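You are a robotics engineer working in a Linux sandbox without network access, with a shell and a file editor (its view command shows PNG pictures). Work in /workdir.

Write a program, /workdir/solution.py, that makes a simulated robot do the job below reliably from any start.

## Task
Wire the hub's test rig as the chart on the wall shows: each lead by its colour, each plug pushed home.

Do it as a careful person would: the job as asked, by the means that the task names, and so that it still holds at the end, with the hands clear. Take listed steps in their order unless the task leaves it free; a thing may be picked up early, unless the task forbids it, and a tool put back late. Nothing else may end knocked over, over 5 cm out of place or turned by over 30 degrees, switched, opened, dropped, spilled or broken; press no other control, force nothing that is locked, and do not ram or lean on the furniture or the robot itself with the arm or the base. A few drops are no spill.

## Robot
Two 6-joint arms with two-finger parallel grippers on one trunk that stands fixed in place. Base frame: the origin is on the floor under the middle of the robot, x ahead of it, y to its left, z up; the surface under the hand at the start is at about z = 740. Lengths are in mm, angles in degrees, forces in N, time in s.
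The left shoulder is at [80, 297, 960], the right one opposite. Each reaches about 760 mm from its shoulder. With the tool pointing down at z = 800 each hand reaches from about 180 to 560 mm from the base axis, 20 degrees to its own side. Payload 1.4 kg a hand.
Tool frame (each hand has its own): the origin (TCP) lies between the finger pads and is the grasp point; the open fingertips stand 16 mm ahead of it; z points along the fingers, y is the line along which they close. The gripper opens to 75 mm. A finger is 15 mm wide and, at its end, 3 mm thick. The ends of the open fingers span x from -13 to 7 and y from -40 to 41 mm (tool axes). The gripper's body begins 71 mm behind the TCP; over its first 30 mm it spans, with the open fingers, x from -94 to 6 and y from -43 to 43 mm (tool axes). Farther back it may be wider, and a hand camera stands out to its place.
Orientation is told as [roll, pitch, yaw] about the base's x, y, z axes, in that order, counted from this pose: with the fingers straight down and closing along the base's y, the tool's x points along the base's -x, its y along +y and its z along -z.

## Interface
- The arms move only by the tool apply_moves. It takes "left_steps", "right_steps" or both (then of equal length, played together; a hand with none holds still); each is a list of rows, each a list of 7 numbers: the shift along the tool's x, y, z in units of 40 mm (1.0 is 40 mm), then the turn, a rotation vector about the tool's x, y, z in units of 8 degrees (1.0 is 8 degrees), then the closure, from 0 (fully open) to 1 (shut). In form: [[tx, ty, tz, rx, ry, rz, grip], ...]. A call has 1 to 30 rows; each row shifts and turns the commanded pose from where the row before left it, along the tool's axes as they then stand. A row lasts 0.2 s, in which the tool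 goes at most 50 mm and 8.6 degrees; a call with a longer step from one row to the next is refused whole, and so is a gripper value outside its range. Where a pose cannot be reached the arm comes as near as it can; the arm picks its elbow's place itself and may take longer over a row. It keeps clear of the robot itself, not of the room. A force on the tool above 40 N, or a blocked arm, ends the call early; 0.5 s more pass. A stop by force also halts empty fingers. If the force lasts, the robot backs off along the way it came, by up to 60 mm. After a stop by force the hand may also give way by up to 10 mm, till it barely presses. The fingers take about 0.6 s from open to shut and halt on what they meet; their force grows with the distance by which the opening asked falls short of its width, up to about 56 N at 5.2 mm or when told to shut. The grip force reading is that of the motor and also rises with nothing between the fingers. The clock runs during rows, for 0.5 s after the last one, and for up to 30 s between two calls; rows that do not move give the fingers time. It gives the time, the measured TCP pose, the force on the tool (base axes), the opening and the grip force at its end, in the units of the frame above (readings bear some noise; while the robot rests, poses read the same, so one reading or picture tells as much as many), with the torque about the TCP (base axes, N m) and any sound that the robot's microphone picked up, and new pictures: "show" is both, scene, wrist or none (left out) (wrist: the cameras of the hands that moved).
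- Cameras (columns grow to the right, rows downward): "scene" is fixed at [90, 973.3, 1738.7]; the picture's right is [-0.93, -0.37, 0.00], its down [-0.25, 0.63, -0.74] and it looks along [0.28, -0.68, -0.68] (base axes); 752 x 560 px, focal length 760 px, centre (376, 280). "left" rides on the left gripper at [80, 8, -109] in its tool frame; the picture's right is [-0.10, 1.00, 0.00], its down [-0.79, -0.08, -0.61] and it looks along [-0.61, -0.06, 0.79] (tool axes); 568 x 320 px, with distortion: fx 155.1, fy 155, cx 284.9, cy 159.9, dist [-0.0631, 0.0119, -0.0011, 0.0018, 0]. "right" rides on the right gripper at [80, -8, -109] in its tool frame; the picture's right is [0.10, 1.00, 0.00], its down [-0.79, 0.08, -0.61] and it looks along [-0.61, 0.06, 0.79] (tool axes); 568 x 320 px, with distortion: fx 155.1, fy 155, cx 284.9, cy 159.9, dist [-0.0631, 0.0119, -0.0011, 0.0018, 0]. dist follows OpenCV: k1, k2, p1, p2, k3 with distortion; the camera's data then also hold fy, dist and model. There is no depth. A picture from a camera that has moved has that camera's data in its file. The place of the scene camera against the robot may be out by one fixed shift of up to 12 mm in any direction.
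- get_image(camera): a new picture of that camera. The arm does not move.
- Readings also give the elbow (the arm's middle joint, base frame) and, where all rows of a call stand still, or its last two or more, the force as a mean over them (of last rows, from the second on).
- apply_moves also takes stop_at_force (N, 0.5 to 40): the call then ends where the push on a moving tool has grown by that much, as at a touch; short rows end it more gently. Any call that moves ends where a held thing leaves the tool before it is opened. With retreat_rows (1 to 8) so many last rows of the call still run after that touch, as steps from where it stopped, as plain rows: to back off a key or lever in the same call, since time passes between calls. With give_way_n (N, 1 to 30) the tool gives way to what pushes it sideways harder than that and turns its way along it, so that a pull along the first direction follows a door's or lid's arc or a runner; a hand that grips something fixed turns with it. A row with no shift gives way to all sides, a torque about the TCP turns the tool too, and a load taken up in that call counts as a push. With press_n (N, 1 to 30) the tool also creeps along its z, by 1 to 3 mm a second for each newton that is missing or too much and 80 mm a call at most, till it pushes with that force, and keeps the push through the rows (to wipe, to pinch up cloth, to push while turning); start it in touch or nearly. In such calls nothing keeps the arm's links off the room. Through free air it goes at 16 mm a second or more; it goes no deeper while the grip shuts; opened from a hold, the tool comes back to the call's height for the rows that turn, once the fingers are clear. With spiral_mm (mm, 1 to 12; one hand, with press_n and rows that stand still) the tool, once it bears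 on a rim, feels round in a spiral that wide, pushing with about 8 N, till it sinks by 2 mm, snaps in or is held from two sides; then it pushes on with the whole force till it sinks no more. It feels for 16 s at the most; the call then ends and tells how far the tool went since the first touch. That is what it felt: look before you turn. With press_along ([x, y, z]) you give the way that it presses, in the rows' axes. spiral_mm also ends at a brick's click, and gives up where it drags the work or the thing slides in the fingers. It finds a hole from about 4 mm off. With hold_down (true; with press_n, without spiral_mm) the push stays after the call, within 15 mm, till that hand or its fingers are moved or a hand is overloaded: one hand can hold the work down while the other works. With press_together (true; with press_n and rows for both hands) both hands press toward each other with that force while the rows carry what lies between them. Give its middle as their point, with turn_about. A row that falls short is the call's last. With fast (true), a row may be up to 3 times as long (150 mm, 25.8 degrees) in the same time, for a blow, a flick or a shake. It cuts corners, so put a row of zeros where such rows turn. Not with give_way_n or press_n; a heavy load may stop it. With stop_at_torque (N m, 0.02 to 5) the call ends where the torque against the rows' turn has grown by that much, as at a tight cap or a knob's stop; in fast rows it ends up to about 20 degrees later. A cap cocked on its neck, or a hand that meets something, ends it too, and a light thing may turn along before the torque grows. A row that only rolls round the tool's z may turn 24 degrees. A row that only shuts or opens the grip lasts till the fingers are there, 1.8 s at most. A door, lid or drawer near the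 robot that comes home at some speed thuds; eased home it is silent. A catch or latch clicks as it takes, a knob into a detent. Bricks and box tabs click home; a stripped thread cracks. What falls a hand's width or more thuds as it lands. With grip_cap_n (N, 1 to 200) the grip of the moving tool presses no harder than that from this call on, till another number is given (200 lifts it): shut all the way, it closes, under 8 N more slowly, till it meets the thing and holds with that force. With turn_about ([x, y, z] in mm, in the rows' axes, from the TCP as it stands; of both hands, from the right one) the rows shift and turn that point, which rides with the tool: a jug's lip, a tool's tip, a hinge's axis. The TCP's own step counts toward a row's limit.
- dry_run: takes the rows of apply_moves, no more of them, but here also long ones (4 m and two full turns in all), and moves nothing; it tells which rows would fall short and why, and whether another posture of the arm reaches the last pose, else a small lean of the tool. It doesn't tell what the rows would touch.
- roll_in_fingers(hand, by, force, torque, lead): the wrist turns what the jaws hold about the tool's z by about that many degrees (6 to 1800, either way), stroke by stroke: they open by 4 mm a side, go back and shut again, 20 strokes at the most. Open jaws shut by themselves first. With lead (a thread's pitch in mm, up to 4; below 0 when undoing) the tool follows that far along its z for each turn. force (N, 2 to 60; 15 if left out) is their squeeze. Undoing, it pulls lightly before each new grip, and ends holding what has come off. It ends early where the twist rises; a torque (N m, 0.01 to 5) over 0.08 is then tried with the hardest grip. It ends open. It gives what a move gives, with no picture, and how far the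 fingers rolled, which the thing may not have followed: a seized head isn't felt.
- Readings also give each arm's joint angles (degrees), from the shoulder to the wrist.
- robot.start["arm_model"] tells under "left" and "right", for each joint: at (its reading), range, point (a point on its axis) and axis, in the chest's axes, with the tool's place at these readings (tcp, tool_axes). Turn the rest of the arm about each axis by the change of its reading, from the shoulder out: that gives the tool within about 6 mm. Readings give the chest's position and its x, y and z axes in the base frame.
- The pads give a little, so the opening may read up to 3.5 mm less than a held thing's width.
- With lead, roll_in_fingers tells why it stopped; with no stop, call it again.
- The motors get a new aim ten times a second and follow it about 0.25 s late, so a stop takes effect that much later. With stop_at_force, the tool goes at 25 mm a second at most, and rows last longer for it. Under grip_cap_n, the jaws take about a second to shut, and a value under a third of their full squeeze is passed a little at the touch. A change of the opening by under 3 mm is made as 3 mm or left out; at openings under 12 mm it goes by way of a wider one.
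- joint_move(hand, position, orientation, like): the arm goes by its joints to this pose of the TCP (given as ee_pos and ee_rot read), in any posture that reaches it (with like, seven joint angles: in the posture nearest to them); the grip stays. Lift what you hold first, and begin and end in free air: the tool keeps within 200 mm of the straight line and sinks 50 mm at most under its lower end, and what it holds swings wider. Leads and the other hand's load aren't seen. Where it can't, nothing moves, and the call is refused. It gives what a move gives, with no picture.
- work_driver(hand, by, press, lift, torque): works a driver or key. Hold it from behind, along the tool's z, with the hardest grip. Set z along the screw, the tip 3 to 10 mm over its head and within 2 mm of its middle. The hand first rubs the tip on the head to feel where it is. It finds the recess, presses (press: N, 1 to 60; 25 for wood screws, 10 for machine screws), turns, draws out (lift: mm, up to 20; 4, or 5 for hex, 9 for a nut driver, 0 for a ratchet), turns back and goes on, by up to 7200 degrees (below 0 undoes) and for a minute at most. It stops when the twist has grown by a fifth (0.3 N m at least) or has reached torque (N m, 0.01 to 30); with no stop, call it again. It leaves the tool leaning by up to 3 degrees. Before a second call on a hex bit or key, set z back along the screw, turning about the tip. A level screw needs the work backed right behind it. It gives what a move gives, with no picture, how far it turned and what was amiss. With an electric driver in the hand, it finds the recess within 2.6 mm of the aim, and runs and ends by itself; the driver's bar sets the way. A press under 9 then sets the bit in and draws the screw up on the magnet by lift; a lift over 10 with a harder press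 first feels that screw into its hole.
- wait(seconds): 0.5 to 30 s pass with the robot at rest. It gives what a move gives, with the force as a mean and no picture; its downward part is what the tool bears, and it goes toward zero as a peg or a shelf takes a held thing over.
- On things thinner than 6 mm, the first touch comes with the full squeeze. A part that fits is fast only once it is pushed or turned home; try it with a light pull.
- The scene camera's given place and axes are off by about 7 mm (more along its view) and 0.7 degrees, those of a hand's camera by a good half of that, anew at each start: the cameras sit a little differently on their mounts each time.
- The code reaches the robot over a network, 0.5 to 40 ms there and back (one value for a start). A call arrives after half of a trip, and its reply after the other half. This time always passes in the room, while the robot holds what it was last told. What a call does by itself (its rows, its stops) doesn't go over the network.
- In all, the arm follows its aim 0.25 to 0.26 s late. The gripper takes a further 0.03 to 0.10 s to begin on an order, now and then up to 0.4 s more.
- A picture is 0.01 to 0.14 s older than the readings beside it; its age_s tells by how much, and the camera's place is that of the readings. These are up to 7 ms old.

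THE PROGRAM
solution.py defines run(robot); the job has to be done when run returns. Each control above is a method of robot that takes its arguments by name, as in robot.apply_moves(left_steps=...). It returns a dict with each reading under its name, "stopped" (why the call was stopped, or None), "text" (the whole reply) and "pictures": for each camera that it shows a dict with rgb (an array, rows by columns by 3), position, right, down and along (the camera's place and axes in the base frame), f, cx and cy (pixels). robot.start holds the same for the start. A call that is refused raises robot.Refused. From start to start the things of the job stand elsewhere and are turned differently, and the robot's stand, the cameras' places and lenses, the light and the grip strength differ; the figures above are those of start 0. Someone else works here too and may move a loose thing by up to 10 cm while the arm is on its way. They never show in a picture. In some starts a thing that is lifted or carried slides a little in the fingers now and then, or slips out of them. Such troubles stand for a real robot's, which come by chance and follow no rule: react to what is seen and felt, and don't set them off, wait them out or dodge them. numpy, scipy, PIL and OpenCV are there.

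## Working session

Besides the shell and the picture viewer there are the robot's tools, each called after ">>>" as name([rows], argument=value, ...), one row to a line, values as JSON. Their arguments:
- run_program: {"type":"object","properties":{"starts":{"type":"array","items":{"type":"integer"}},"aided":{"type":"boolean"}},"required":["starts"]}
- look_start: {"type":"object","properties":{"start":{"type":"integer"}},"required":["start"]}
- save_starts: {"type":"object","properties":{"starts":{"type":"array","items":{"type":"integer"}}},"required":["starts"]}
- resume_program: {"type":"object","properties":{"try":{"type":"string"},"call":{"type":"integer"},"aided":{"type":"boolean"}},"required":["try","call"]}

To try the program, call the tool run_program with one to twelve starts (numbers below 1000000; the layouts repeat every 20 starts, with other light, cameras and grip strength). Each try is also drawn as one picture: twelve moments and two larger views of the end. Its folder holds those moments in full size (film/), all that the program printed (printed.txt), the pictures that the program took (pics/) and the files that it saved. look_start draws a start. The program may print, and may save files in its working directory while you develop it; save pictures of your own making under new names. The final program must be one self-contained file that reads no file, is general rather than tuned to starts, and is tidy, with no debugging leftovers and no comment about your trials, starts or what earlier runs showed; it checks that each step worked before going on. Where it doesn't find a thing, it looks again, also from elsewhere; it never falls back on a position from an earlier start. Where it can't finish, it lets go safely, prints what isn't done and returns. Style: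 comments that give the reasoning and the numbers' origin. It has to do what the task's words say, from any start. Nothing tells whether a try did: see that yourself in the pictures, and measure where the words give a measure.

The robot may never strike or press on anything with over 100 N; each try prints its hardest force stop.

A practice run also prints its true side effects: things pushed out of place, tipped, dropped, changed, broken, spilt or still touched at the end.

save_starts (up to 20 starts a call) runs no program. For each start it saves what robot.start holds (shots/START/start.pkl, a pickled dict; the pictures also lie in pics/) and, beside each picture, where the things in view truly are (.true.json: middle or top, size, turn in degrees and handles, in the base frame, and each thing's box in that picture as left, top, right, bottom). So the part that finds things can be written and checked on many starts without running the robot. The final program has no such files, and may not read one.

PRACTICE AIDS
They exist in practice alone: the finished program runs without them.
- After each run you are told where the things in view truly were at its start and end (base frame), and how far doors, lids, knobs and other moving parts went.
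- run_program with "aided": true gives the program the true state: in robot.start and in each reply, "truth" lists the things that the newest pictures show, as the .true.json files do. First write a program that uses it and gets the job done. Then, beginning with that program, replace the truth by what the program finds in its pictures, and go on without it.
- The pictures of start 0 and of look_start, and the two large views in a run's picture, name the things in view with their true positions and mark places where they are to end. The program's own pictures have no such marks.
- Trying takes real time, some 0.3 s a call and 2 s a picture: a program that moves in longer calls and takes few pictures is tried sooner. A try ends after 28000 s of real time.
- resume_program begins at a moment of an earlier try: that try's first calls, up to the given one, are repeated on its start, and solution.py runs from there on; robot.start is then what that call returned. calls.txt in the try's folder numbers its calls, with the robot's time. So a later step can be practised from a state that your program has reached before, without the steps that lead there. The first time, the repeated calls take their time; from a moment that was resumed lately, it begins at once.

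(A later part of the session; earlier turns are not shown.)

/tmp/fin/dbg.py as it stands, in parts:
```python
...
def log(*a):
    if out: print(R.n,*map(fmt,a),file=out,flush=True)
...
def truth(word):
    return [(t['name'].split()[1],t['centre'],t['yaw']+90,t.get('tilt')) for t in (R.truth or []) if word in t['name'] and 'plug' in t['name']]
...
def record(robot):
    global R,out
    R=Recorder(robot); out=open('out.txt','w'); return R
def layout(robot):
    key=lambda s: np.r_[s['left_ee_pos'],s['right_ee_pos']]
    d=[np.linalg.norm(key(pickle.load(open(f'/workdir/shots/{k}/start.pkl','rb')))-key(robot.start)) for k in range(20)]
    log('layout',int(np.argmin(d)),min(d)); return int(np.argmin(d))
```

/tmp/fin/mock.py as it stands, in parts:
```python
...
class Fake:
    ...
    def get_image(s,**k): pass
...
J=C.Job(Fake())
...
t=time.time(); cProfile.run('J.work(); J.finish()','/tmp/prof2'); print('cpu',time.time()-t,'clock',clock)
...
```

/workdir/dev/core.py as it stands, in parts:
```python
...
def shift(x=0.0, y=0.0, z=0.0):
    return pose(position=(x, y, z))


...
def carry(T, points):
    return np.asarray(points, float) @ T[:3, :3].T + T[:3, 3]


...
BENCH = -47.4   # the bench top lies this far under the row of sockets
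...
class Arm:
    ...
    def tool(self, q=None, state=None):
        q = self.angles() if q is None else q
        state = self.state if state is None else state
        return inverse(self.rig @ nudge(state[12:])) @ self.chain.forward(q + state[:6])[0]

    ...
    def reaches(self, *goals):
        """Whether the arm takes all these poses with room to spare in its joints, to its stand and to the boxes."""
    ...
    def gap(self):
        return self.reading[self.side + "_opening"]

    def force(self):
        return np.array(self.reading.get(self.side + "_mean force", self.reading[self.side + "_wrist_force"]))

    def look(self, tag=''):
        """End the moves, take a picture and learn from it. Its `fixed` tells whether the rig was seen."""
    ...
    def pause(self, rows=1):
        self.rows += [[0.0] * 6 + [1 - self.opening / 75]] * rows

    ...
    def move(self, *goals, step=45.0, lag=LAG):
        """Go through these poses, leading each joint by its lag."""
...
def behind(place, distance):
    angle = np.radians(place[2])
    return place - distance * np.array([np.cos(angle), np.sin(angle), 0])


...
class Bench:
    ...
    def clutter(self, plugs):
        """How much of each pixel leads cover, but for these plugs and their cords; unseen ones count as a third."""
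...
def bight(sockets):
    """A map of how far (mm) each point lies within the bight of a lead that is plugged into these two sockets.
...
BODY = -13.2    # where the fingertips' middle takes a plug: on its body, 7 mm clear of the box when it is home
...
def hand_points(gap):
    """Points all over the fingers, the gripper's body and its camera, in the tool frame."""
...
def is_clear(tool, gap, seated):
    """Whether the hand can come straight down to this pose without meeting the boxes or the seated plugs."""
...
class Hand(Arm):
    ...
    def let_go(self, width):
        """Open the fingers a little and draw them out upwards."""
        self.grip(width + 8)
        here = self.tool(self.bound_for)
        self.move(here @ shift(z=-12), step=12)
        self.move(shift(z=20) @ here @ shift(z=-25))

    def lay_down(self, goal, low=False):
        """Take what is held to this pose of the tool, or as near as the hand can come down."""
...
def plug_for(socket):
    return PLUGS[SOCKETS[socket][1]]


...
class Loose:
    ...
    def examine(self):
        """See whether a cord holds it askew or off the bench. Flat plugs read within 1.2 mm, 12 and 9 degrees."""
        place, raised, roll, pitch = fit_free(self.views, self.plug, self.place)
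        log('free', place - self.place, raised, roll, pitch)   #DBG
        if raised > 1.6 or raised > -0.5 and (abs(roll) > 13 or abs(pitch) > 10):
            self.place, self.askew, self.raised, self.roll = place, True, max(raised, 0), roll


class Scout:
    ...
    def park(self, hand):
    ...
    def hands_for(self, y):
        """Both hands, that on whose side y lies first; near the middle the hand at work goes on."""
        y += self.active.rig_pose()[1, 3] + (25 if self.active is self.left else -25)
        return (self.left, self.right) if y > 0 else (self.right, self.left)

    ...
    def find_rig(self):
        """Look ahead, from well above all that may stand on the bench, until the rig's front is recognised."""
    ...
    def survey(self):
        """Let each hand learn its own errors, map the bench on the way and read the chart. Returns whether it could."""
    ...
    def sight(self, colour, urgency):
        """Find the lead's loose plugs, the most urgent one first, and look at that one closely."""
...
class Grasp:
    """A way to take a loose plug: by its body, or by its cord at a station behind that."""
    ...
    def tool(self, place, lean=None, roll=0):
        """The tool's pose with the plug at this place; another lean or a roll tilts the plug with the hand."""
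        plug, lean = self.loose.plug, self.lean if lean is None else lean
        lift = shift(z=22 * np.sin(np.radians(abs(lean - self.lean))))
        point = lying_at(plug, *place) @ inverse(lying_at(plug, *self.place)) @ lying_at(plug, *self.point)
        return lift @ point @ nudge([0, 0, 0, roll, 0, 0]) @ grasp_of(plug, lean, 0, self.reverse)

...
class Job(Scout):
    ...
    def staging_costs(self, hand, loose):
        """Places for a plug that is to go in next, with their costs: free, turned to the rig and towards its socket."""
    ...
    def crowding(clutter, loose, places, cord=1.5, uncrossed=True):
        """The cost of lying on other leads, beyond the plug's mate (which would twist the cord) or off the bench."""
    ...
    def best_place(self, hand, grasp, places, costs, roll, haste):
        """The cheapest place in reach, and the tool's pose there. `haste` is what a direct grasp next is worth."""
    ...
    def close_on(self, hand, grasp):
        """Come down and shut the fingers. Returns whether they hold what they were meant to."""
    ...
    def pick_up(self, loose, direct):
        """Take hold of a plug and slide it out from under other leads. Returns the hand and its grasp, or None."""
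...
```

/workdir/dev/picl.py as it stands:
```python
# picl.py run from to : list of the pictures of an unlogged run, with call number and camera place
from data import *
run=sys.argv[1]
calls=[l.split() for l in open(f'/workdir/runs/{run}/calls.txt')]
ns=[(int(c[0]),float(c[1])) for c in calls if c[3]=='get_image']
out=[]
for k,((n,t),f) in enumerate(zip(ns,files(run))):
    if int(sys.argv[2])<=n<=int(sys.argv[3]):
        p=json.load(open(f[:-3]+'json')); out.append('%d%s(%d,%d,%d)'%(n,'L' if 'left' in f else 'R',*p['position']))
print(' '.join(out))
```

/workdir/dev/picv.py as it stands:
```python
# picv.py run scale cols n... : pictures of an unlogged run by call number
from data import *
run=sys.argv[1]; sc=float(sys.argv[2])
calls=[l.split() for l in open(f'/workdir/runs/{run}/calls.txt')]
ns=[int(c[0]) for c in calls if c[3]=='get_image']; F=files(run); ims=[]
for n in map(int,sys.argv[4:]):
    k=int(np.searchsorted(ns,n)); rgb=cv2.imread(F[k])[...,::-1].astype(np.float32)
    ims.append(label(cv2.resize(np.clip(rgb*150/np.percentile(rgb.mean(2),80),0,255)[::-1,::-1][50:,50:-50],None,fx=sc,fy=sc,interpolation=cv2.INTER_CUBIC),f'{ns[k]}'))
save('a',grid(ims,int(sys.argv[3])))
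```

```bash
cd /workdir && ls runs | tail -3 && head -c 300 solution.py && cat src/10_geometry.py | head -80
```

```text
038_start151
039_start151
041_start151
"""Wires the hub's test rig as the chart on the wall shows.

1. The hand cameras find the rig by the print on its front. Every later picture
   of that print corrects the arm's readings, which are off by several degrees.
2. The chart is read: which two sockets each colour joins.
3. Lead by lead, a pimport copy
import itertools
from collections import Counter

import cv2
import numpy as np
from PIL import Image, ImageDraw, ImageFont
from scipy.optimize import least_squares, linear_sum_assignment
from scipy.spatial.transform import Rotation

# ------------------------------------------------------------------ geometry
# Poses are 4 x 4 matrices, lengths are mm and angles degrees. The "rig frame"
# has its origin in the middle of the first socket, x into the boxes' common
# front, y to the left and z up.

FINGERS_DOWN = np.diag([-1.0, 1.0, -1.0])


def pose(rotation=None, position=(0, 0, 0)):
    T = np.eye(4)
    T[:3, :3] = np.eye(3) if rotation is None else rotation
    T[:3, 3] = position
    return T


def turn(vector):
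    """Rotation matrix of a rotation vector in degrees."""
    return cv2.Rodrigues(np.radians(np.asarray(vector, float)))[0]


def turn_of(rotation):
    return Rotation.from_matrix(rotation[:3, :3]).as_rotvec(degrees=True)


def nudge(x):
    """The pose that shifts by x[:3] and turns by the rotation vector x[3:6]."""
    return pose(turn(x[3:6]), x[:3])


def nudge_of(T):
    return np.r_[T[:3, 3], turn_of(T)]


def shift(x=0.0, y=0.0, z=0.0):
    return pose(position=(x, y, z))


def inverse(T):
    return pose(T[:3, :3].T, -T[:3, :3].T @ T[:3, 3])


def carry(T, points):
    return np.asarray(points, float) @ T[:3, :3].T + T[:3, 3]


def euler(roll=0.0, pitch=0.0, yaw=0.0):
    return Rotation.from_euler("xyz", [roll, pitch, yaw], degrees=True).as_matrix()


def leaning(position, lean, yaw=0.0):
    """Tool pose with the fingers pointing down and `lean` degrees forward."""
    return pose(euler(0, -lean, yaw) @ FINGERS_DOWN, position)


def heading(T):
    """Which way a pose's x axis points, seen from above."""
    return np.degrees(np.arctan2(T[1, 0], T[0, 0]))


def blur(image, sigma):
    return cv2.GaussianBlur(image, (0, 0), sigma)


def grid(*axes):
    return np.array(list(itertools.product(*axes)), float)


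class View:
    """A picture together with its lens and the pose T of its camera."""
```

```bash
cd /workdir && cat > dev/kink_tail.py <<'EOF'

def zs(colour): return [(t[0], t[1][2], round(t[2])) for t in truth(colour)]
def low_grasp(J, loose, leans):
    for lean in leans:
        for hand in J.hands_for(loose.place[1]):
            g = Grasp(loose, behind(loose.place, -BODY), BODY, lean, False); goal = g.tool(g.place)
            if hand.reaches(goal, shift(z=25) @ goal) and is_clear(goal, g.width + 12, J.seated) and hand.reaches(g.tool([max(g.place[0], -120), g.place[1], 0], 50)):
                return hand, g
def run(robot):
    robot = record(robot); J = Job(robot); L = layout(robot)
    leans, top, keep = [((-5,), 50, 35), ((-20, -5), 50, 30), ((10,), 50, 40), ((-5,), 50, 20)][L % 4]
    try:
        J.find_rig(); J.survey(); J.bights = {c: bight(s) for c, s in J.chart.items()}
        for colour, end in (('purple', L // 4 % 2), ('grey', 1 - L // 4 % 2)):
            socket = J.chart[colour][end]; done = 0
            for _ in range(5):
                plugs = J.sight(colour, lambda l: l.socket == socket)
                if not plugs: break
                loose = plugs[0]; loose.examine()
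                log('STATE', colour, loose.socket, 'side' if loose.plug is not plug_for(loose.socket) else 'flat', loose.askew, zs(colour), loose.place)
                if done == 2: break
                found = low_grasp(J, loose, leans)
                if not found:
                    taken = J.pick_up(loose, False)
                    if taken:
                        places, costs = J.staging_costs(taken[0], loose)
                        costs = np.abs(places - [-125, loose.place[1], 0]) @ [1 / 50, 1 / 100, 1 / 60] + J.crowding(loose.bench.clutter([loose]), loose, places)
                        taken[1].loose.plug = loose.plug
                        place, goal = J.best_place(*taken, places, costs, 0, 0); taken[0].lay_down(goal, True)
                        J.expected[colour] = [place] + ([loose.mate.place] if loose.mate else [])
                    continue
                hand, g = found
                if not J.close_on(hand, g): continue
                place = np.array([max(g.place[0], -120), g.place[1], np.clip(g.place[2], -30, 30)])
                hand.move(shift(z=6) @ g.tool(g.place), shift(z=6) @ g.tool(place), step=20)
                hand.move(*[g.tool(place, lean) for lean in np.linspace(g.lean, top, 4)[1:]], step=15)
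                hand.pause(2); hand.look('kink'); robot.get_image(camera='scene')
                roll = next((r for r in np.array([55, -55]) * (-1) ** done if hand.reaches(g.tool(place, keep, r)) and is_clear(g.tool(place, keep, r), 28, J.seated)), 0)
                log('KINK', g.lean, top, keep, roll, hand.gap(), hand.force())
                goal = g.tool(place, keep, roll); width = hand.gap()
                goal = shift(z=max(0.5, BENCH - 1 - carry(goal, hand_points(width + 12))[:, 2].min())) @ goal
                hand.move(shift(z=4) @ g.tool(place, keep, roll / 2), goal, step=10); hand.look('lay')
                hand.let_go(width + 4); done += 1
                J.expected[colour] = [place] + ([loose.mate.place] if loose.mate else [])
    except Exception:
        import traceback; log(traceback.format_exc()); print(traceback.format_exc()[-300:])
    J.park(J.active)
EOF
cd dev && cat core.py kink_tail.py > ../solution.py && python3 -c "import ast;ast.parse(open('../solution.py').read())"; cat mock.py | head -60
```

```text
# mock.py batch start seed : runs the job's logic against recorded pictures and an ideal arm, to catch errors
from data import *
import time, dbg, copy, random
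class RR: n=0; truth=None
dbg.R=RR; dbg.out=open('/tmp/mock.txt','w')
batch,s=sys.argv[1:3]; run=f'{batch}_start{s}'; random.seed(int(sys.argv[3]))
start=pickle.load(open(f'/workdir/shots/{int(s)%20}/start.pkl','rb'))
class Fake:
    Refused=RuntimeError
    def __init__(s): s.start=start
    def get_image(s,**k): pass
V=views(run,['scan'],0,36); clock=[0]
def go(self,**o):
    for r in self.rows: assert np.linalg.norm(r[:3])*40<=50 and np.linalg.norm(r[3:6])*8<=8.6 and 0<=r[6]<=1,r
    clock[0]+=0.2*len(self.rows)+0.5*bool(self.rows); self.rows=[]; RR.n+=1
    q=self.commanded(); T=self.chain.forward(q)[0]; r=dict(self.reading); sd=self.side
    r[sd+'_ee_pos']=T[:3,3].tolist(); r[sd+'_ee_rot']=C.Rotation.from_matrix(T[:3,:3]@C.FINGERS_DOWN).as_euler('xyz',degrees=True).tolist()
    j=np.zeros(7); j[C.JOINTS]=q; r[sd+'_joint angles']=j.tolist(); r[sd+'_opening']=max(self.opening,self.width); r['time']=clock[0]
    self.reading=r; self.bound_for=q
    if random.random()<0.3: self.heard+='snap'
    return True
def look(self,tag=''):
    self.go(); v=copy.copy(min(V,key=lambda v:np.linalg.norm(v.tool[:3,3]-self.tool()[:3,3])+(80 if v.tool[0,3]<-120 else 0)))
    if tag not in('hover','search','inspect'): v.tool=self.tool(); v.T=v.tool@self.mount()
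    return v
take=C.Hand.take
def take2(self,goal,opening,*a,**k):
    self.width=0; v=take(self,goal,opening,*a,**k)
    w=opening-(9 if len(a)>2 or len(a)==1 else 12); self.width=(w-0.9 if w>5 else 1)+(3 if random.random()<0.2 else 0); self.go(); return v
C.Hand.go=go; C.Hand.look=look; C.Hand.take=take2; C.Hand.width=0
pi=C.Hand.plug_in
def plug_in(self,plug,held,mouth):
    pi(self,plug,held,mouth); return self.push_home(plug,held,mouth) and random.random()<0.9
C.Hand.plug_in=plug_in
J=C.Job(Fake())
for h in (J.left,J.right):
    k=[v for v in V if v.side==h.side][-1]; h.state=k.state.copy(); h.rig=k.rig@C.inverse(C.nudge(k.state[12:]))
B=C.Bench().add(V)
def survey():
    J.chart={"red": ("hub 1", "tester C"), "green": ("hub 2", "tester A"),"purple": ("hub 4", "tester B"), "blue": ("hub 3", "tester D"),"orange": ("network LAN", "computer LAN"), "grey": ("computer USB", "hub HOST"),"white": ("supply 5 V", "hub 5 V"), "black": ("computer 12 V", "supply 12 V")}
    for colour,sockets in J.chart.items():
        J.expected[colour]=[np.array([-100.0,C.mouth_of(n)[1,3],0]) for n in sockets]
        J.expected[colour]=J.spots(B,colour) or J.expected[colour]
    return True
J.survey=survey; J.find_rig=lambda:True; C.TIME_LIMIT=int(sys.argv[4]); C.FORCE+=['purple','white','red','orange']
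import cProfile,pstats
t=time.time(); cProfile.run('J.work(); J.finish()','/tmp/prof'); print('cpu',time.time()-t,'clock',clock)
pstats.Stats('/tmp/prof').sort_stats('cumtime').print_stats(8)
```

>>> run_program(starts=[100,101,102,103,104,105,106,107], aided=true)

```text
start 100: the program ran to its end; ended at 130 s after 116 calls; force stops 0; side effects: none; picture: runs/042_start100/film.png
truly, at the start (base frame, mm): black test lead middle [289.0, 411.0, 743.0]; black round plug middle [388.0, 429.0, 745.0], turned -90.0 degrees; black round plug middle [377.0, 388.0, 745.0], turned -89.0 degrees; orange test lead middle [282.0, 359.0, 744.0]; orange network plug middle [377.0, 343.0, 746.0], turned -110.0 degrees; orange network plug middle [363.0, 305.0, 746.0], turned -113.0 degrees; grey test lead middle [278.0, 231.0, 742.0]; grey wide plug middle [388.0, 227.0, 744.0], turned -103.0 degrees; grey narrow plug middle [378.0, 188.0, 743.0], turned -103.0 degrees; white test lead middle [353.0, 138.0, 742.0]; white round plug middle [448.0, 129.0, 745.0], turned -107.0 degrees; white round plug middle [437.0, 91.0, 745.0], turned -107.0 degrees; green test lead middle [252.0, 79.0, 742.0]; green wide plug middle [362.0, 73.0, 744.0], turned -103.0 degrees; green narrow plug middle [352.0, 35.0, 743.0], turned -103.0 degrees; red test lead middle [314.0, -99.0, 743.0]
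truly, at the end (base frame, mm): black test lead middle [289.0, 411.0, 743.0]; black round plug middle [388.0, 429.0, 745.0], turned -90.0 degrees; black round plug middle [377.0, 388.0, 745.0], turned -89.0 degrees; orange test lead middle [282.0, 359.0, 744.0]; orange network plug middle [377.0, 343.0, 746.0], turned -110.0 degrees; orange network plug middle [363.0, 305.0, 746.0], turned -113.0 degrees; grey test lead middle [279.0, 229.0, 742.0]; grey wide plug middle [388.0, 227.0, 744.0], turned -103.0 degrees; grey narrow plug middle [380.0, 189.0, 744.0], turned -98.0 degrees; white test lead middle [353.0, 138.0, 742.0]; white round plug middle [448.0, 129.0, 745.0], turned -107.0 degrees; white round plug middle [437.0, 91.0, 745.0], turned -107.0 degrees; green test lead middle [252.0, 79.0, 742.0]; green wide plug middle [362.0, 73.0, 744.0], turned -103.0 degrees; green narrow plug middle [352.0, 35.0, 743.0], turned -103.0 degrees; red test lead middle [313.0, -98.0, 743.0]

start 101: the program ran to its end; ended at 212 s after 162 calls; force stops 0; side effects: none; picture: runs/042_start101/film.png
truly, at the start (base frame, mm): black test lead middle [274.0, 283.0, 742.0]; black round plug middle [370.0, 273.0, 745.0], turned -108.0 degrees; black round plug middle [358.0, 235.0, 745.0], turned -108.0 degrees; orange test lead middle [297.0, 204.0, 742.0]; orange network plug middle [384.0, 162.0, 746.0], turned -128.0 degrees; orange network plug middle [360.0, 130.0, 746.0], turned -128.0 degrees; grey test lead middle [384.0, 30.0, 742.0]; grey wide plug middle [473.0, 94.0, 744.0], turned -65.0 degrees; grey narrow plug middle [491.0, 58.0, 743.0], turned -66.0 degrees; white test lead middle [360.0, -29.0, 744.0]; white round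 plug middle [455.0, -26.0, 745.0], turned -97.0 degrees; white round plug middle [451.0, -61.0, 745.0], turned -103.0 degrees; green test lead middle [318.0, -121.0, 742.0]; green wide plug middle [427.0, -100.0, 744.0], turned -84.0 degrees; green narrow plug middle [425.0, -139.0, 743.0], turned -89.0 degrees; red test lead middle [334.0, -180.0, 742.0]
truly, at the end (base frame, mm): black round plug middle [370.0, 273.0, 745.0], turned -108.0 degrees; black round plug middle [358.0, 235.0, 745.0], turned -108.0 degrees; orange test lead middle [297.0, 204.0, 742.0]; orange network plug middle [384.0, 162.0, 746.0], turned -128.0 degrees; orange network plug middle [360.0, 130.0, 746.0], turned -128.0 degrees; grey test lead middle [333.0, 81.0, 744.0]; grey wide plug middle [452.0, 89.0, 744.0], turned -91.0 degrees; grey narrow plug middle [418.0, 14.0, 744.0], turned -110.0 degrees; white test lead middle [360.0, -28.0, 742.0]; white round plug middle [455.0, -26.0, 745.0], turned -98.0 degrees; white round plug middle [451.0, -60.0, 745.0], turned -102.0 degrees; green test lead middle [318.0, -121.0, 742.0]; green wide plug middle [427.0, -100.0, 744.0], turned -84.0 degrees; green narrow plug middle [425.0, -139.0, 743.0], turned -89.0 degrees; red test lead middle [334.0, -180.0, 742.0]; red wide plug middle [444.0, -185.0, 744.0], turned -96.0 degrees

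start 102: the program ran to its end; ended at 171 s after 148 calls; force stops 0; side effects: none; picture: runs/042_start102/film.png
truly, at the start (base frame, mm): black test lead middle [264.0, 164.0, 742.0]; black round plug middle [342.0, 221.0, 745.0], turned -66.0 degrees; black round plug middle [358.0, 185.0, 745.0], turned -66.0 degrees; orange test lead middle [363.0, 92.0, 742.0]; orange network plug middle [446.0, 144.0, 746.0], turned -70.0 degrees; orange network plug middle [460.0, 106.0, 746.0], turned -70.0 degrees; grey test lead middle [306.0, 20.0, 743.0]; grey wide plug middle [414.0, 41.0, 744.0], turned -89.0 degrees; grey narrow plug middle [413.0, 1.0, 744.0], turned -90.0 degrees; white test lead middle [384.0, 5.0, 742.0]; white round plug middle [480.0, 7.0, 745.0], turned -101.0 degrees; white round plug middle [473.0, -32.0, 745.0], turned -101.0 degrees; green test lead middle [359.0, -171.0, 742.0]; green wide plug middle [462.0, -125.0, 744.0], turned -75.0 degrees; green narrow plug middle [466.0, -166.0, 743.0], turned -74.0 degrees; red test lead middle [306.0, -232.0, 742.0]
truly, at the end (base frame, mm): black test lead middle [264.0, 164.0, 742.0]; black round plug middle [342.0, 221.0, 745.0], turned -66.0 degrees; black round plug middle [358.0, 185.0, 745.0], turned -66.0 degrees; orange test lead middle [363.0, 92.0, 742.0]; orange network plug middle [446.0, 144.0, 746.0], turned -70.0 degrees; orange network plug middle [460.0, 106.0, 746.0], turned -70.0 degrees; grey test lead middle [310.0, 3.0, 744.0]; grey wide plug middle [414.0, 41.0, 744.0], turned -89.0 degrees; grey narrow plug middle [418.0, -9.0, 745.0], turned -74.0 degrees; white test lead middle [383.0, 0.0, 742.0]; white round plug middle [480.0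, 7.0, 745.0], turned -101.0 degrees; white round plug middle [473.0, -33.0, 745.0], turned -96.0 degrees; green test lead middle [359.0, -171.0, 742.0]; green wide plug middle [462.0, -125.0, 744.0], turned -75.0 degrees; green narrow plug middle [466.0, -166.0, 743.0], turned -74.0 degrees; red test lead middle [306.0, -232.0, 742.0]

start 103: the program ran to its end; ended at 132 s after 114 calls; force stops 0; side effects: none; picture: runs/042_start103/film.png
truly, at the start (base frame, mm): black test lead middle [372.0, 305.0, 742.0]; black round plug middle [464.0, 335.0, 745.0], turned -84.0 degrees; black round plug middle [468.0, 295.0, 745.0], turned -84.0 degrees; orange test lead middle [331.0, 177.0, 743.0]; orange network plug middle [423.0, 209.0, 746.0], turned -83.0 degrees; orange network plug middle [429.0, 170.0, 746.0], turned -83.0 degrees; grey test lead middle [303.0, 139.0, 743.0]; grey wide plug middle [405.0, 117.0, 744.0], turned -118.0 degrees; grey narrow plug middle [402.0, 85.0, 743.0], turned -108.0 degrees; white test lead middle [354.0, 6.0, 742.0]; white round plug middle [445.0, 36.0, 745.0], turned -84.0 degrees; white round plug middle [449.0, -4.0, 745.0], turned -84.0 degrees; green test lead middle [319.0, -51.0, 742.0]; green wide plug middle [427.0, -38.0, 744.0], turned -94.0 degrees; green narrow plug middle [427.0, -79.0, 743.0], turned -97.0 degrees; red test lead middle [314.0, -107.0, 742.0]
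truly, at the end (base frame, mm): black test lead middle [372.0, 305.0, 742.0]; black round plug middle [464.0, 335.0, 745.0], turned -84.0 degrees; black round plug middle [468.0, 295.0, 745.0], turned -84.0 degrees; orange test lead middle [330.0, 179.0, 743.0]; orange network plug middle [423.0, 209.0, 746.0], turned -83.0 degrees; orange network plug middle [425.0, 179.0, 746.0], turned -81.0 degrees; grey test lead middle [307.0, 139.0, 743.0]; grey wide plug middle [415.0, 118.0, 744.0], turned -110.0 degrees; grey narrow plug middle [402.0, 85.0, 743.0], turned -108.0 degrees; white test lead middle [354.0, 6.0, 742.0]; white round plug middle [445.0, 36.0, 745.0], turned -84.0 degrees; white round plug middle [449.0, -4.0, 745.0], turned -84.0 degrees; green test lead middle [319.0, -51.0, 742.0]; green wide plug middle [427.0, -38.0, 744.0], turned -94.0 degrees; green narrow plug middle [427.0, -79.0, 743.0], turned -97.0 degrees; red test lead middle [314.0, -107.0, 742.0]

start 104: the program ran to its end; ended at 133 s after 114 calls; force stops 0; side effects: none; picture: runs/042_start104/film.png
truly, at the start (base frame, mm): black test lead middle [325.0, 337.0, 742.0]; black round plug middle [418.0, 360.0, 745.0], turned -88.0 degrees; black round plug middle [419.0, 320.0, 745.0], turned -88.0 degrees; orange test lead middle [273.0, 168.0, 744.0]; orange network plug middle [354.0, 223.0, 746.0], turned -65.0 degrees; orange network plug middle [369.0, 186.0, 746.0], turned -68.0 degrees; grey test lead middle [318.0, 139.0, 742.0]; grey wide plug middle [428.0, 136.0, 744.0], turned -102.0 degrees; grey narrow plug middle [418.0, 97.0, 743.0], turned -101.0 degrees; white test lead middle [336.0, 40.0, 742.0]; white round plug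 middle [432.0, 50.0, 745.0], turned -96.0 degrees; white round plug middle [427.0, 11.0, 745.0], turned -96.0 degrees; green test lead middle [332.0, -56.0, 742.0]; green wide plug middle [440.0, -31.0, 744.0], turned -88.0 degrees; green narrow plug middle [440.0, -71.0, 743.0], turned -88.0 degrees; red test lead middle [386.0, -162.0, 742.0]
truly, at the end (base frame, mm): black test lead middle [325.0, 337.0, 742.0]; black round plug middle [418.0, 360.0, 745.0], turned -88.0 degrees; black round plug middle [419.0, 320.0, 745.0], turned -88.0 degrees; orange network plug middle [369.0, 186.0, 746.0], turned -68.0 degrees; grey test lead middle [317.0, 139.0, 744.0]; grey wide plug middle [428.0, 138.0, 744.0], turned -102.0 degrees; grey narrow plug middle [418.0, 98.0, 744.0], turned -98.0 degrees; white test lead middle [336.0, 40.0, 742.0]; white round plug middle [432.0, 50.0, 745.0], turned -96.0 degrees; white round plug middle [427.0, 11.0, 745.0], turned -96.0 degrees; green test lead middle [332.0, -56.0, 742.0]; green wide plug middle [440.0, -31.0, 744.0], turned -88.0 degrees; green narrow plug middle [440.0, -71.0, 743.0], turned -88.0 degrees; red test lead middle [386.0, -162.0, 742.0]; red wide plug middle [496.0, -147.0, 744.0], turned -93.0 degrees; red narrow plug middle [492.0, -187.0, 743.0], turned -93.0 degrees

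start 105: the program ran to its end; ended at 217 s after 195 calls; force stops 0; side effects: none; picture: runs/042_start105/film.png
truly, at the start (base frame, mm): black test lead middle [258.0, 302.0, 742.0]; black round plug middle [341.0, 351.0, 745.0], turned -72.0 degrees; black round plug middle [353.0, 313.0, 745.0], turned -72.0 degrees; orange test lead middle [388.0, 300.0, 754.0]; orange network plug middle [474.0, 270.0, 746.0], turned -125.0 degrees; orange network plug middle [451.0, 237.0, 746.0], turned -125.0 degrees; grey test lead middle [372.0, 209.0, 742.0]; grey wide plug middle [479.0, 186.0, 744.0], turned -113.0 degrees; grey narrow plug middle [463.0, 150.0, 743.0], turned -113.0 degrees; white test lead middle [335.0, 80.0, 742.0]; white round plug middle [429.0, 99.0, 745.0], turned -91.0 degrees; white round plug middle [429.0, 59.0, 745.0], turned -91.0 degrees; green test lead middle [342.0, -59.0, 743.0]; green wide plug middle [439.0, -2.0, 744.0], turned -68.0 degrees; green narrow plug middle [449.0, -44.0, 744.0], turned -68.0 degrees; red test lead middle [386.0, -98.0, 742.0]
truly, at the end (base frame, mm): black test lead middle [258.0, 302.0, 742.0]; black round plug middle [353.0, 313.0, 745.0], turned -72.0 degrees; orange test lead middle [388.0, 300.0, 754.0]; orange network plug middle [474.0, 270.0, 746.0], turned -125.0 degrees; orange network plug middle [451.0, 237.0, 746.0], turned -125.0 degrees; grey test lead middle [328.0, 144.0, 744.0]; grey wide plug middle [418.0, 201.0, 746.0], turned -72.0 degrees; grey narrow plug middle [443.0, 151.0, 743.0], turned -81.0 degrees; white test lead middle [335.0, 80.0, 742.0]; white round plug middle [429.0, 99.0, 745.0], turned -91.0 degrees; white round plug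 middle [429.0, 59.0, 745.0], turned -91.0 degrees; green test lead middle [342.0, -59.0, 743.0]; green wide plug middle [439.0, -2.0, 744.0], turned -68.0 degrees; green narrow plug middle [449.0, -43.0, 743.0], turned -68.0 degrees; red test lead middle [386.0, -98.0, 742.0]; red wide plug middle [496.0, -90.0, 744.0], turned -93.0 degrees

start 106: the program ran to its end; ended at 135 s after 116 calls; force stops 0; side effects: none; picture: runs/042_start106/film.png
truly, at the start (base frame, mm): black test lead middle [354.0, 292.0, 742.0]; black round plug middle [449.0, 305.0, 745.0], turned -95.0 degrees; black round plug middle [446.0, 265.0, 745.0], turned -95.0 degrees; orange test lead middle [329.0, 177.0, 742.0]; orange network plug middle [427.0, 183.0, 746.0], turned -99.0 degrees; orange network plug middle [421.0, 143.0, 746.0], turned -99.0 degrees; grey test lead middle [308.0, 78.0, 743.0]; grey wide plug middle [419.0, 97.0, 744.0], turned -93.0 degrees; grey narrow plug middle [412.0, 66.0, 744.0], turned -83.0 degrees; white test lead middle [390.0, 62.0, 742.0]; white round plug middle [488.0, 69.0, 745.0], turned -100.0 degrees; white round plug middle [479.0, 30.0, 745.0], turned -96.0 degrees; green test lead middle [327.0, -155.0, 742.0]; green wide plug middle [415.0, -87.0, 744.0], turned -62.0 degrees; green narrow plug middle [431.0, -123.0, 743.0], turned -66.0 degrees; red test lead middle [386.0, -206.0, 742.0]
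truly, at the end (base frame, mm): black test lead middle [354.0, 292.0, 742.0]; black round plug middle [449.0, 305.0, 745.0], turned -95.0 degrees; black round plug middle [446.0, 265.0, 745.0], turned -95.0 degrees; orange test lead middle [329.0, 177.0, 742.0]; orange network plug middle [427.0, 183.0, 746.0], turned -99.0 degrees; orange network plug middle [421.0, 143.0, 746.0], turned -99.0 degrees; grey test lead middle [314.0, 70.0, 744.0]; grey wide plug middle [419.0, 97.0, 744.0], turned -93.0 degrees; grey narrow plug middle [423.0, 52.0, 745.0], turned -81.0 degrees; white test lead middle [390.0, 61.0, 742.0]; white round plug middle [487.0, 70.0, 745.0], turned -96.0 degrees; white round plug middle [479.0, 30.0, 745.0], turned -96.0 degrees; green test lead middle [327.0, -155.0, 742.0]; green wide plug middle [415.0, -87.0, 744.0], turned -62.0 degrees; green narrow plug middle [431.0, -123.0, 743.0], turned -66.0 degrees; red test lead middle [386.0, -206.0, 742.0]

start 107: the program ran to its end; ended at 152 s after 126 calls; force stops 0; side effects: none; picture: runs/042_start107/film.png
truly, at the start (base frame, mm): black test lead middle [291.0, 172.0, 743.0]; black round plug middle [364.0, 233.0, 745.0], turned -62.0 degrees; black round plug middle [384.0, 199.0, 745.0], turned -62.0 degrees; orange test lead middle [287.0, 135.0, 743.0]; orange network plug middle [388.0, 132.0, 746.0], turned -98.0 degrees; orange network plug middle [370.0, 95.0, 746.0], turned -101.0 degrees; grey test lead middle [318.0, 0.0, 745.0]; grey wide plug middle [417.0, 43.0, 744.0], turned -81.0 degrees; grey narrow plug middle [429.0, 5.0, 744.0], turned -80.0 degrees; white test lead middle [327.0, -18.0, 743.0]; white round plug middle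 [417.0, -45.0, 745.0], turned -119.0 degrees; white round plug middle [403.0, -79.0, 745.0], turned -116.0 degrees; green test lead middle [315.0, -133.0, 742.0]; green wide plug middle [425.0, -125.0, 744.0], turned -97.0 degrees; green narrow plug middle [419.0, -165.0, 743.0], turned -97.0 degrees; red test lead middle [390.0, -209.0, 742.0]
truly, at the end (base frame, mm): black test lead middle [291.0, 172.0, 743.0]; black round plug middle [364.0, 233.0, 745.0], turned -62.0 degrees; black round plug middle [384.0, 199.0, 745.0], turned -62.0 degrees; orange test lead middle [287.0, 135.0, 743.0]; orange network plug middle [388.0, 132.0, 746.0], turned -98.0 degrees; orange network plug middle [370.0, 95.0, 746.0], turned -101.0 degrees; grey test lead middle [321.0, -6.0, 745.0]; grey wide plug middle [423.0, 27.0, 746.0], turned -78.0 degrees; grey narrow plug middle [429.0, 4.0, 744.0], turned -78.0 degrees; white test lead middle [326.0, -21.0, 744.0]; white round plug middle [417.0, -46.0, 745.0], turned -117.0 degrees; white round plug middle [403.0, -79.0, 745.0], turned -118.0 degrees; green test lead middle [315.0, -133.0, 742.0]; green wide plug middle [425.0, -125.0, 744.0], turned -97.0 degrees; green narrow plug middle [419.0, -165.0, 743.0], turned -97.0 degrees; red test lead middle [390.0, -209.0, 742.0]
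```

```bash
cd /workdir; for s in 100 101 102 103 104 105 106 107; do echo == $s; grep -E "^[0-9]+ (STATE|KINK|free|halt|Trace)" runs/042_start$s/out.txt | sed -E 's/^([0-9]+) free \[.*\]/ free/' | cut -c1-130 | awk '/free/{f=$0;next}{print $0, ($2=="STATE"?f:"")}'; done
```

```text
== 100
42 STATE purple hub 4 flat False () [ -87.53 -573.32   -0.83]  free -1.02 2.62 -0.94
55 KINK 10 50 40 55 14.80 [0.68 0.14 3.35] 
61 STATE purple hub 4 flat False ((wide 744.00 -9) (narrow 743.00 -4)) [ -88.3  -571.25   -8.68]  free -0.91 1.57 -1.22
74 KINK 10 50 40 -55 14.80 [0.65 0.38 3.  ] 
80 STATE purple hub 4 flat False ((wide 745.00 -5) (narrow 743.00 -4)) [ -87.15 -576.93   -4.32]  free -0.07 2.65 -3.34
85 STATE grey hub HOST flat False ((wide 744.00 -13) (narrow 743.00 -13)) [ -99.09 -252.38  -13.23]  free -0.94 5.55 -2.62
94 KINK 10 50 40 55 11.20 [0.47 1.12 3.33] 
100 STATE grey hub HOST flat False ((wide 744.00 -13) (narrow 744.00 -16)) [ -96.86 -249.19  -16.49]  free -0.47 7.72 -3.18
109 KINK 10 50 40 -55 11.20 [0.77 0.79 2.52] 
115 STATE grey hub HOST flat False ((wide 744.00 -13) (narrow 744.00 -8)) [ -95.5  -249.83   -6.68]  free -0.07 0.51 -6.50
== 101
42 STATE purple hub 4 flat False () [ -68.99 -557.46  -13.33]  free -1.07 -1.00 -1.47
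55 STATE purple hub 4 flat False () [-108.45 -559.48  -13.9 ]  free -0.97 3.16 0.19
66 KINK -5 50 20 55 15.00 [ 0.49 -0.66  2.66] 
72 STATE purple hub 4 flat False ((wide 746.00 -11) (narrow 743.00 -7)) [-102.55 -550.39   -8.3 ]  free 0.56 2.44 -5.89
83 KINK -5 50 20 55 15.00 [ 0.24 -0.47  3.73] 
89 STATE purple hub 4 flat False ((wide 746.00 -5) (narrow 743.00 -7)) [-100.01 -538.95   -2.38]  free 0.49 7.03 -7.19
94 STATE grey hub HOST flat False ((wide 744.00 25) (narrow 743.00 24)) [ -37.37 -222.69   22.09]  free -0.98 10.00 -4.08
109 STATE grey hub HOST flat False ((wide 744.00 6) (narrow 743.00 8)) [ -99.36 -250.51    8.87]  free -0.91 8.89 -3.92
118 KINK -5 50 20 -55 11.20 [ 1.9  -3.19 -0.79] 
124 STATE grey hub HOST flat False ((wide 744.00 5) (narrow 744.00 -7)) [ -95.07 -267.86   -7.17]  free 0.92 5.42 -6.84
138 STATE grey hub HOST flat False ((wide 744.00 2) (narrow 744.00 -10)) [-108.74 -274.94   -9.25]  free 0.46 1.00 -6.15
147 KINK -5 50 20 55 11.20 [ 2.23  4.1  -1.89] 
161 STATE grey hub HOST flat False ((wide 744.00 -1) (narrow 744.00 -20)) [-108.33 -277.37  -18.08]  free 0.85 -2.36 -5.66
== 102
42 STATE purple hub 4 flat False () [ -69.33 -542.94    3.23]  free -0.85 1.18 -0.50
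55 STATE purple hub 4 flat False () [-108.19 -543.92    3.59]  free -1.00 2.99 -0.07
64 KINK -5 50 35 55 14.90 [ 0.45 -0.02  3.01] 
70 STATE purple hub 4 flat False ((wide 745.00 18) (narrow 743.00 6)) [ -94.36 -527.89   18.83]  free 0.36 3.10 -6.89
89 STATE purple hub 4 flat False () [-126.59 -524.08   25.74]  free 1.15 -0.69 -7.60
100 KINK -5 50 35 -55 15.00 [ 0.82 -0.23  2.93] 
106 STATE purple hub 4 flat False () [-114.27 -523.36   35.5 ]  free 1.15 1.35 -7.48
111 STATE grey hub HOST flat False ((wide 744.00 1) (narrow 744.00 0)) [-113.3  -235.61    1.54]  free 0.36 7.03 -3.86
120 KINK -5 50 35 -55 11.30 [ 2.32 -3.32 -1.44] 
126 STATE grey hub HOST flat True ((wide 744.00 1) (narrow 744.00 11)) [-112.96 -235.83   15.04]  free 1.94 2.10 -8.18
141 KINK -5 50 35 -55 11.30 [ 1.2  -2.78 -0.79] 
147 STATE grey hub HOST flat True ((wide 744.00 1) (narrow 745.00 16)) [-109.51 -240.17   20.53]  free 2.92 -0.94 -11.19
== 103
42 STATE purple tester B flat False () [-142.9  -603.23   -4.18]  free -0.92 4.25 -2.29
53 KINK 10 50 40 55 11.60 [ 0.71 -0.68  2.5 ] 
59 STATE purple tester B flat False () [-119.3  -595.23    2.24]  free -0.11 4.47 -5.12
68 KINK 10 50 40 -55 11.20 [ 0.64 -0.23  3.51] 
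74 STATE purple tester B flat False () [-121.29 -602.72    5.59]  free 0.50 5.77 -5.63
78 STATE grey computer USB flat False ((wide 744.00 -28) (narrow 743.00 -18)) [-124.66 -226.18  -28.03]  free -1.60 -2.25 -2.30
90 KINK 10 50 40 55 15.00 [ 0.44 -1.03  2.01] 
96 STATE grey computer USB flat False ((wide 744.00 -25) (narrow 743.00 -18)) [-114.01 -218.57  -24.81]  free -0.65 -4.13 -2.46
107 KINK 10 50 40 -55 15.00 [0.42 0.23 3.22] 
113 STATE grey computer USB flat False ((wide 744.00 -20) (narrow 743.00 -18)) [-113.12 -224.33  -20.  ]  free -1.00 2.11 -3.36
== 104
42 STATE purple hub 4 flat False () [-131.98 -577.75  -14.18]  free -0.76 3.45 1.09
53 KINK -5 50 20 55 14.80 [-0.16 -0.44  3.73] 
59 STATE purple hub 4 flat False ((wide 746.00 -23) (narrow 743.00 -15)) [-120.99 -572.39  -20.  ]  free 1.28 1.88 -5.79
72 KINK -5 50 20 55 14.80 [0.81 0.34 2.18] 
78 STATE purple hub 4 flat True ((wide 748.00 -27) (narrow 743.00 -15)) [-122.24 -569.13  -28.25]  free 3.91 11.94 -12.17
83 STATE grey hub HOST flat False ((wide 744.00 -12) (narrow 743.00 -11)) [-107.92 -243.03  -10.73]  free -0.75 6.21 -3.37
92 KINK -5 50 20 55 11.30 [ 1.41 -0.51  0.54] 
98 STATE grey hub HOST flat False ((wide 744.00 -12) (narrow 744.00 -12)) [-106.98 -237.78  -11.16]  free 0.69 1.13 -4.67
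107 KINK -5 50 20 -55 11.30 [ 1.69 -0.68  0.27] 
113 STATE grey hub HOST flat False ((wide 744.00 -12) (narrow 744.00 -8)) [-107.27 -241.07   -7.02]  free 0.19 1.31 -6.58
== 105
42 STATE purple tester B flat False () [ -74.5  -605.96  -15.22]  free -1.53 5.32 -1.13
59 STATE purple tester B flat False () [-106.77 -605.58  -13.36]  free -1.56 4.77 -0.83
72 KINK -5 50 30 55 11.20 [1.13 0.27 1.84] 
78 STATE purple tester B flat False () [-101.51 -605.98  -22.96]  free -0.23 10.74 -5.25
95 STATE purple tester B flat False () [-109.19 -605.12  -17.81]  free -0.53 6.99 -3.55
108 KINK -5 50 30 -55 11.20 [0.47 0.41 0.93] 
114 STATE purple tester B flat False () [-103.02 -623.84  -29.33]  free -0.52 6.77 -4.86
119 STATE grey computer USB flat False ((wide 744.00 -23) (narrow 743.00 -23)) [ -49.5  -206.48  -22.21]  free -1.08 -3.96 -3.54
132 STATE grey computer USB flat False ((wide 744.00 -14) (narrow 743.00 -5)) [-105.45 -193.99  -14.09]  free -0.47 -0.62 0.00
145 KINK -5 50 30 55 15.00 [0.83 0.88 3.28] 
151 STATE grey computer USB flat False ((wide 745.00 5) (narrow 743.00 -4)) [ -86.82 -179.71    7.18]  free 0.31 3.44 -7.40
164 STATE grey computer USB flat False ((wide 745.00 6) (narrow 743.00 -2)) [ -96.7  -179.68    7.48]  free 0.26 2.55 -7.39
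183 STATE grey computer USB flat False ((wide 745.00 7) (narrow 743.00 4)) [-112.31 -180.11    7.98]  free 0.65 1.91 -3.77
192 KINK -5 50 30 -55 15.00 [0.32 0.2  2.62] 
== 106
42 STATE purple hub 4 flat False () [-133.04 -560.18   14.5 ]  free -0.59 1.50 -1.89
51 KINK -5 50 35 55 15.00 [-0.02  0.47  3.72] 
57 STATE purple hub 4 flat False () [-120.05 -554.25    9.99]  free 0.57 4.56 -7.70
70 KINK -5 50 35 -55 15.00 [0.18 0.4  4.22] 
76 STATE purple hub 4 flat False () [-113.93 -569.15    5.04]  free 1.31 3.95 -7.96
81 STATE grey hub HOST flat False ((wide 744.00 -3) (narrow 744.00 7)) [-114.7  -219.3     7.98]  free -0.15 9.48 -3.39
92 KINK -5 50 35 -55 11.10 [ 1.41 -1.7  -0.62] 
98 STATE grey hub HOST flat False ((wide 744.00 -3) (narrow 744.00 6)) [-108.43 -226.69    5.82]  free 0.72 4.85 -6.67
109 KINK -5 50 35 -55 11.40 [ 1.91 -2.75 -1.42] 
115 STATE grey hub HOST flat True ((wide 744.00 -3) (narrow 745.00 9)) [-103.73 -232.16   10.6 ]  free 2.19 1.31 -7.66
== 107
42 STATE purple tester B flat False () [-127.8  -592.3    21.79]  free 0.57 5.41 -3.75
51 KINK -5 50 20 -55 11.50 [ 0.65 -0.44  2.02] 
57 STATE purple tester B flat False () [-119.25 -596.88   22.77]  free 0.58 4.99 -6.46
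66 KINK -5 50 20 -55 11.50 [ 0.63 -0.03  2.19] 
72 STATE purple tester B flat False () [-117.18 -601.9    22.46]  free 0.41 3.88 -6.46
77 STATE grey computer USB flat False ((wide 744.00 9) (narrow 744.00 10)) [-110.41 -191.25   10.75]  free -0.64 0.87 -1.22
90 KINK -5 50 20 -55 14.90 [ 1.75 -1.79 -0.54] 
96 STATE grey computer USB flat False ((wide 746.00 12) (narrow 744.00 11)) [-107.77 -199.34   11.53]  free 1.30 0.54 -5.36
107 KINK -5 50 20 -55 14.90 [ 2.21 -3.06 -1.14] 
125 STATE grey computer USB flat False ((wide 746.00 12) (narrow 744.00 12)) [-103.51 -207.45   11.5 ]  free 1.31 -2.40 -6.76
```

```bash
cd /workdir && python3 - <<'EOF'
import glob,cv2,numpy as np
ims=[]
for s in (102,104,106):
    fs=sorted(glob.glob(f'runs/042_start{s}/pics/*scene.png'))[-4:]
    for f in fs[0:4:2]: ims.append(cv2.resize(cv2.imread(f)[200:560,130:560],None,fx=1.2,fy=1.2))
cv2.imwrite('dev/a.png',np.vstack([np.hstack(ims[:3]),np.hstack(ims[3:6])]))
EOF
```

```text
(no output)
```

View /workdir/dev/a.png

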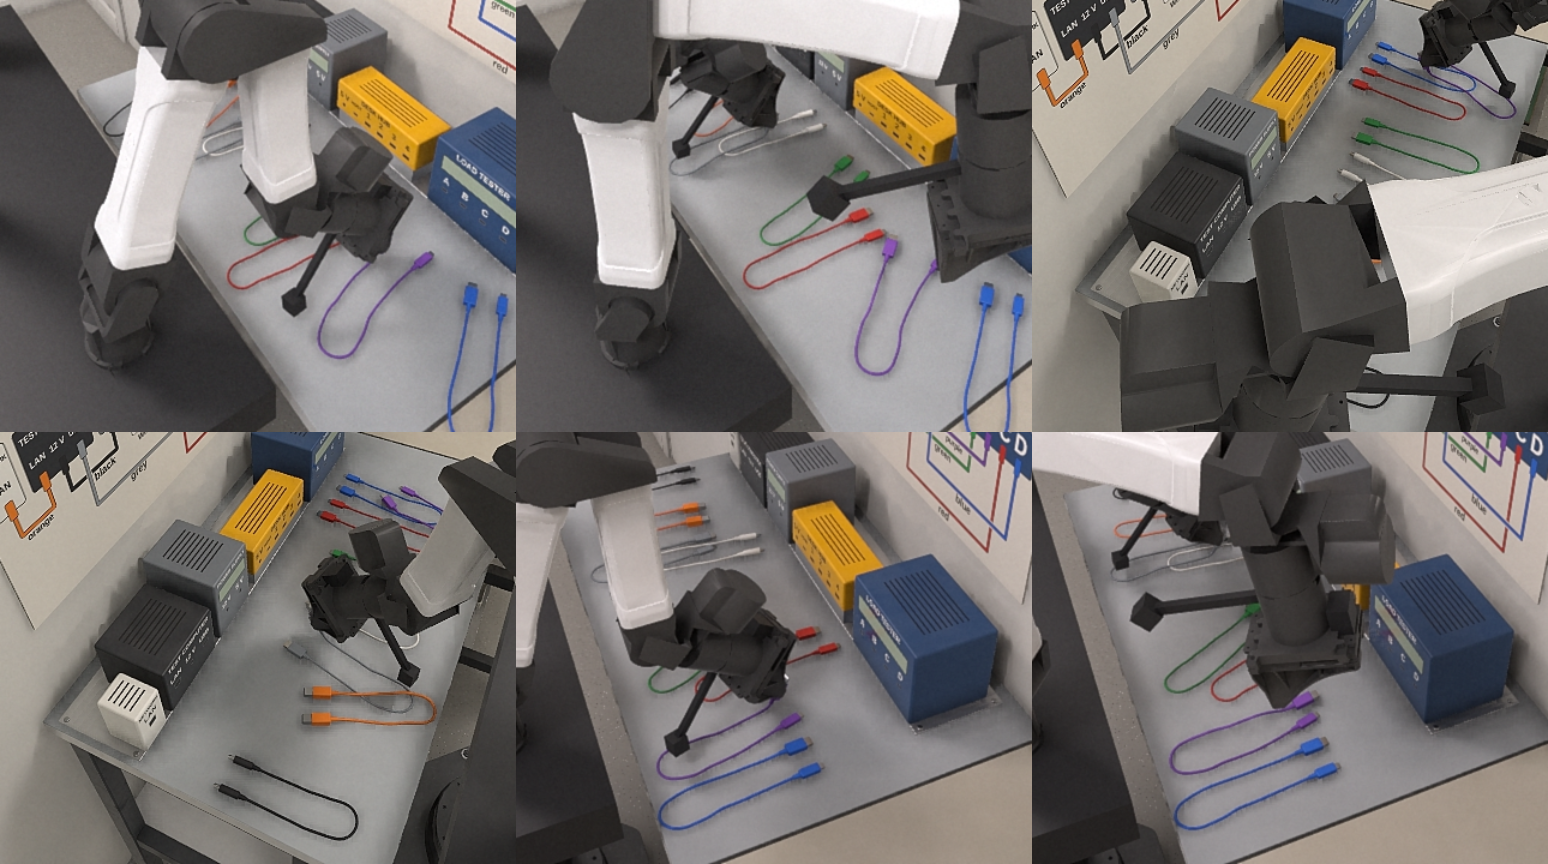

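```bash
cd /workdir/dev && python3 picl.py 038_start151 100 165; python3 picv.py 038_start151 1.1 3 128 134 138 142 146 156 159 161 163
```

```text
101R(321,-70,838) 103R(327,-70,839) 105R(310,-230,885) 107R(311,-315,886) 109R(301,-156,813) 111R(300,-159,813) 113R(300,-158,812) 115R(300,-158,792) 117R(300,-158,792) 119R(303,-326,860) 121R(320,-327,838) 126R(326,-326,840) 128R(327,-327,839) 130R(331,-327,837) 132R(271,-134,889) 134R(268,-50,888) 136R(264,-151,885) 138R(265,-236,886) 140R(191,-202,886) 142R(279,-176,879) 144R(279,-176,854) 146R(279,-175,853) 148R(279,-175,853) 156R(247,-146,869) 159R(237,-180,886) 161R(236,-99,888) 163R(165,-138,890) 165R(184,-164,886)
```

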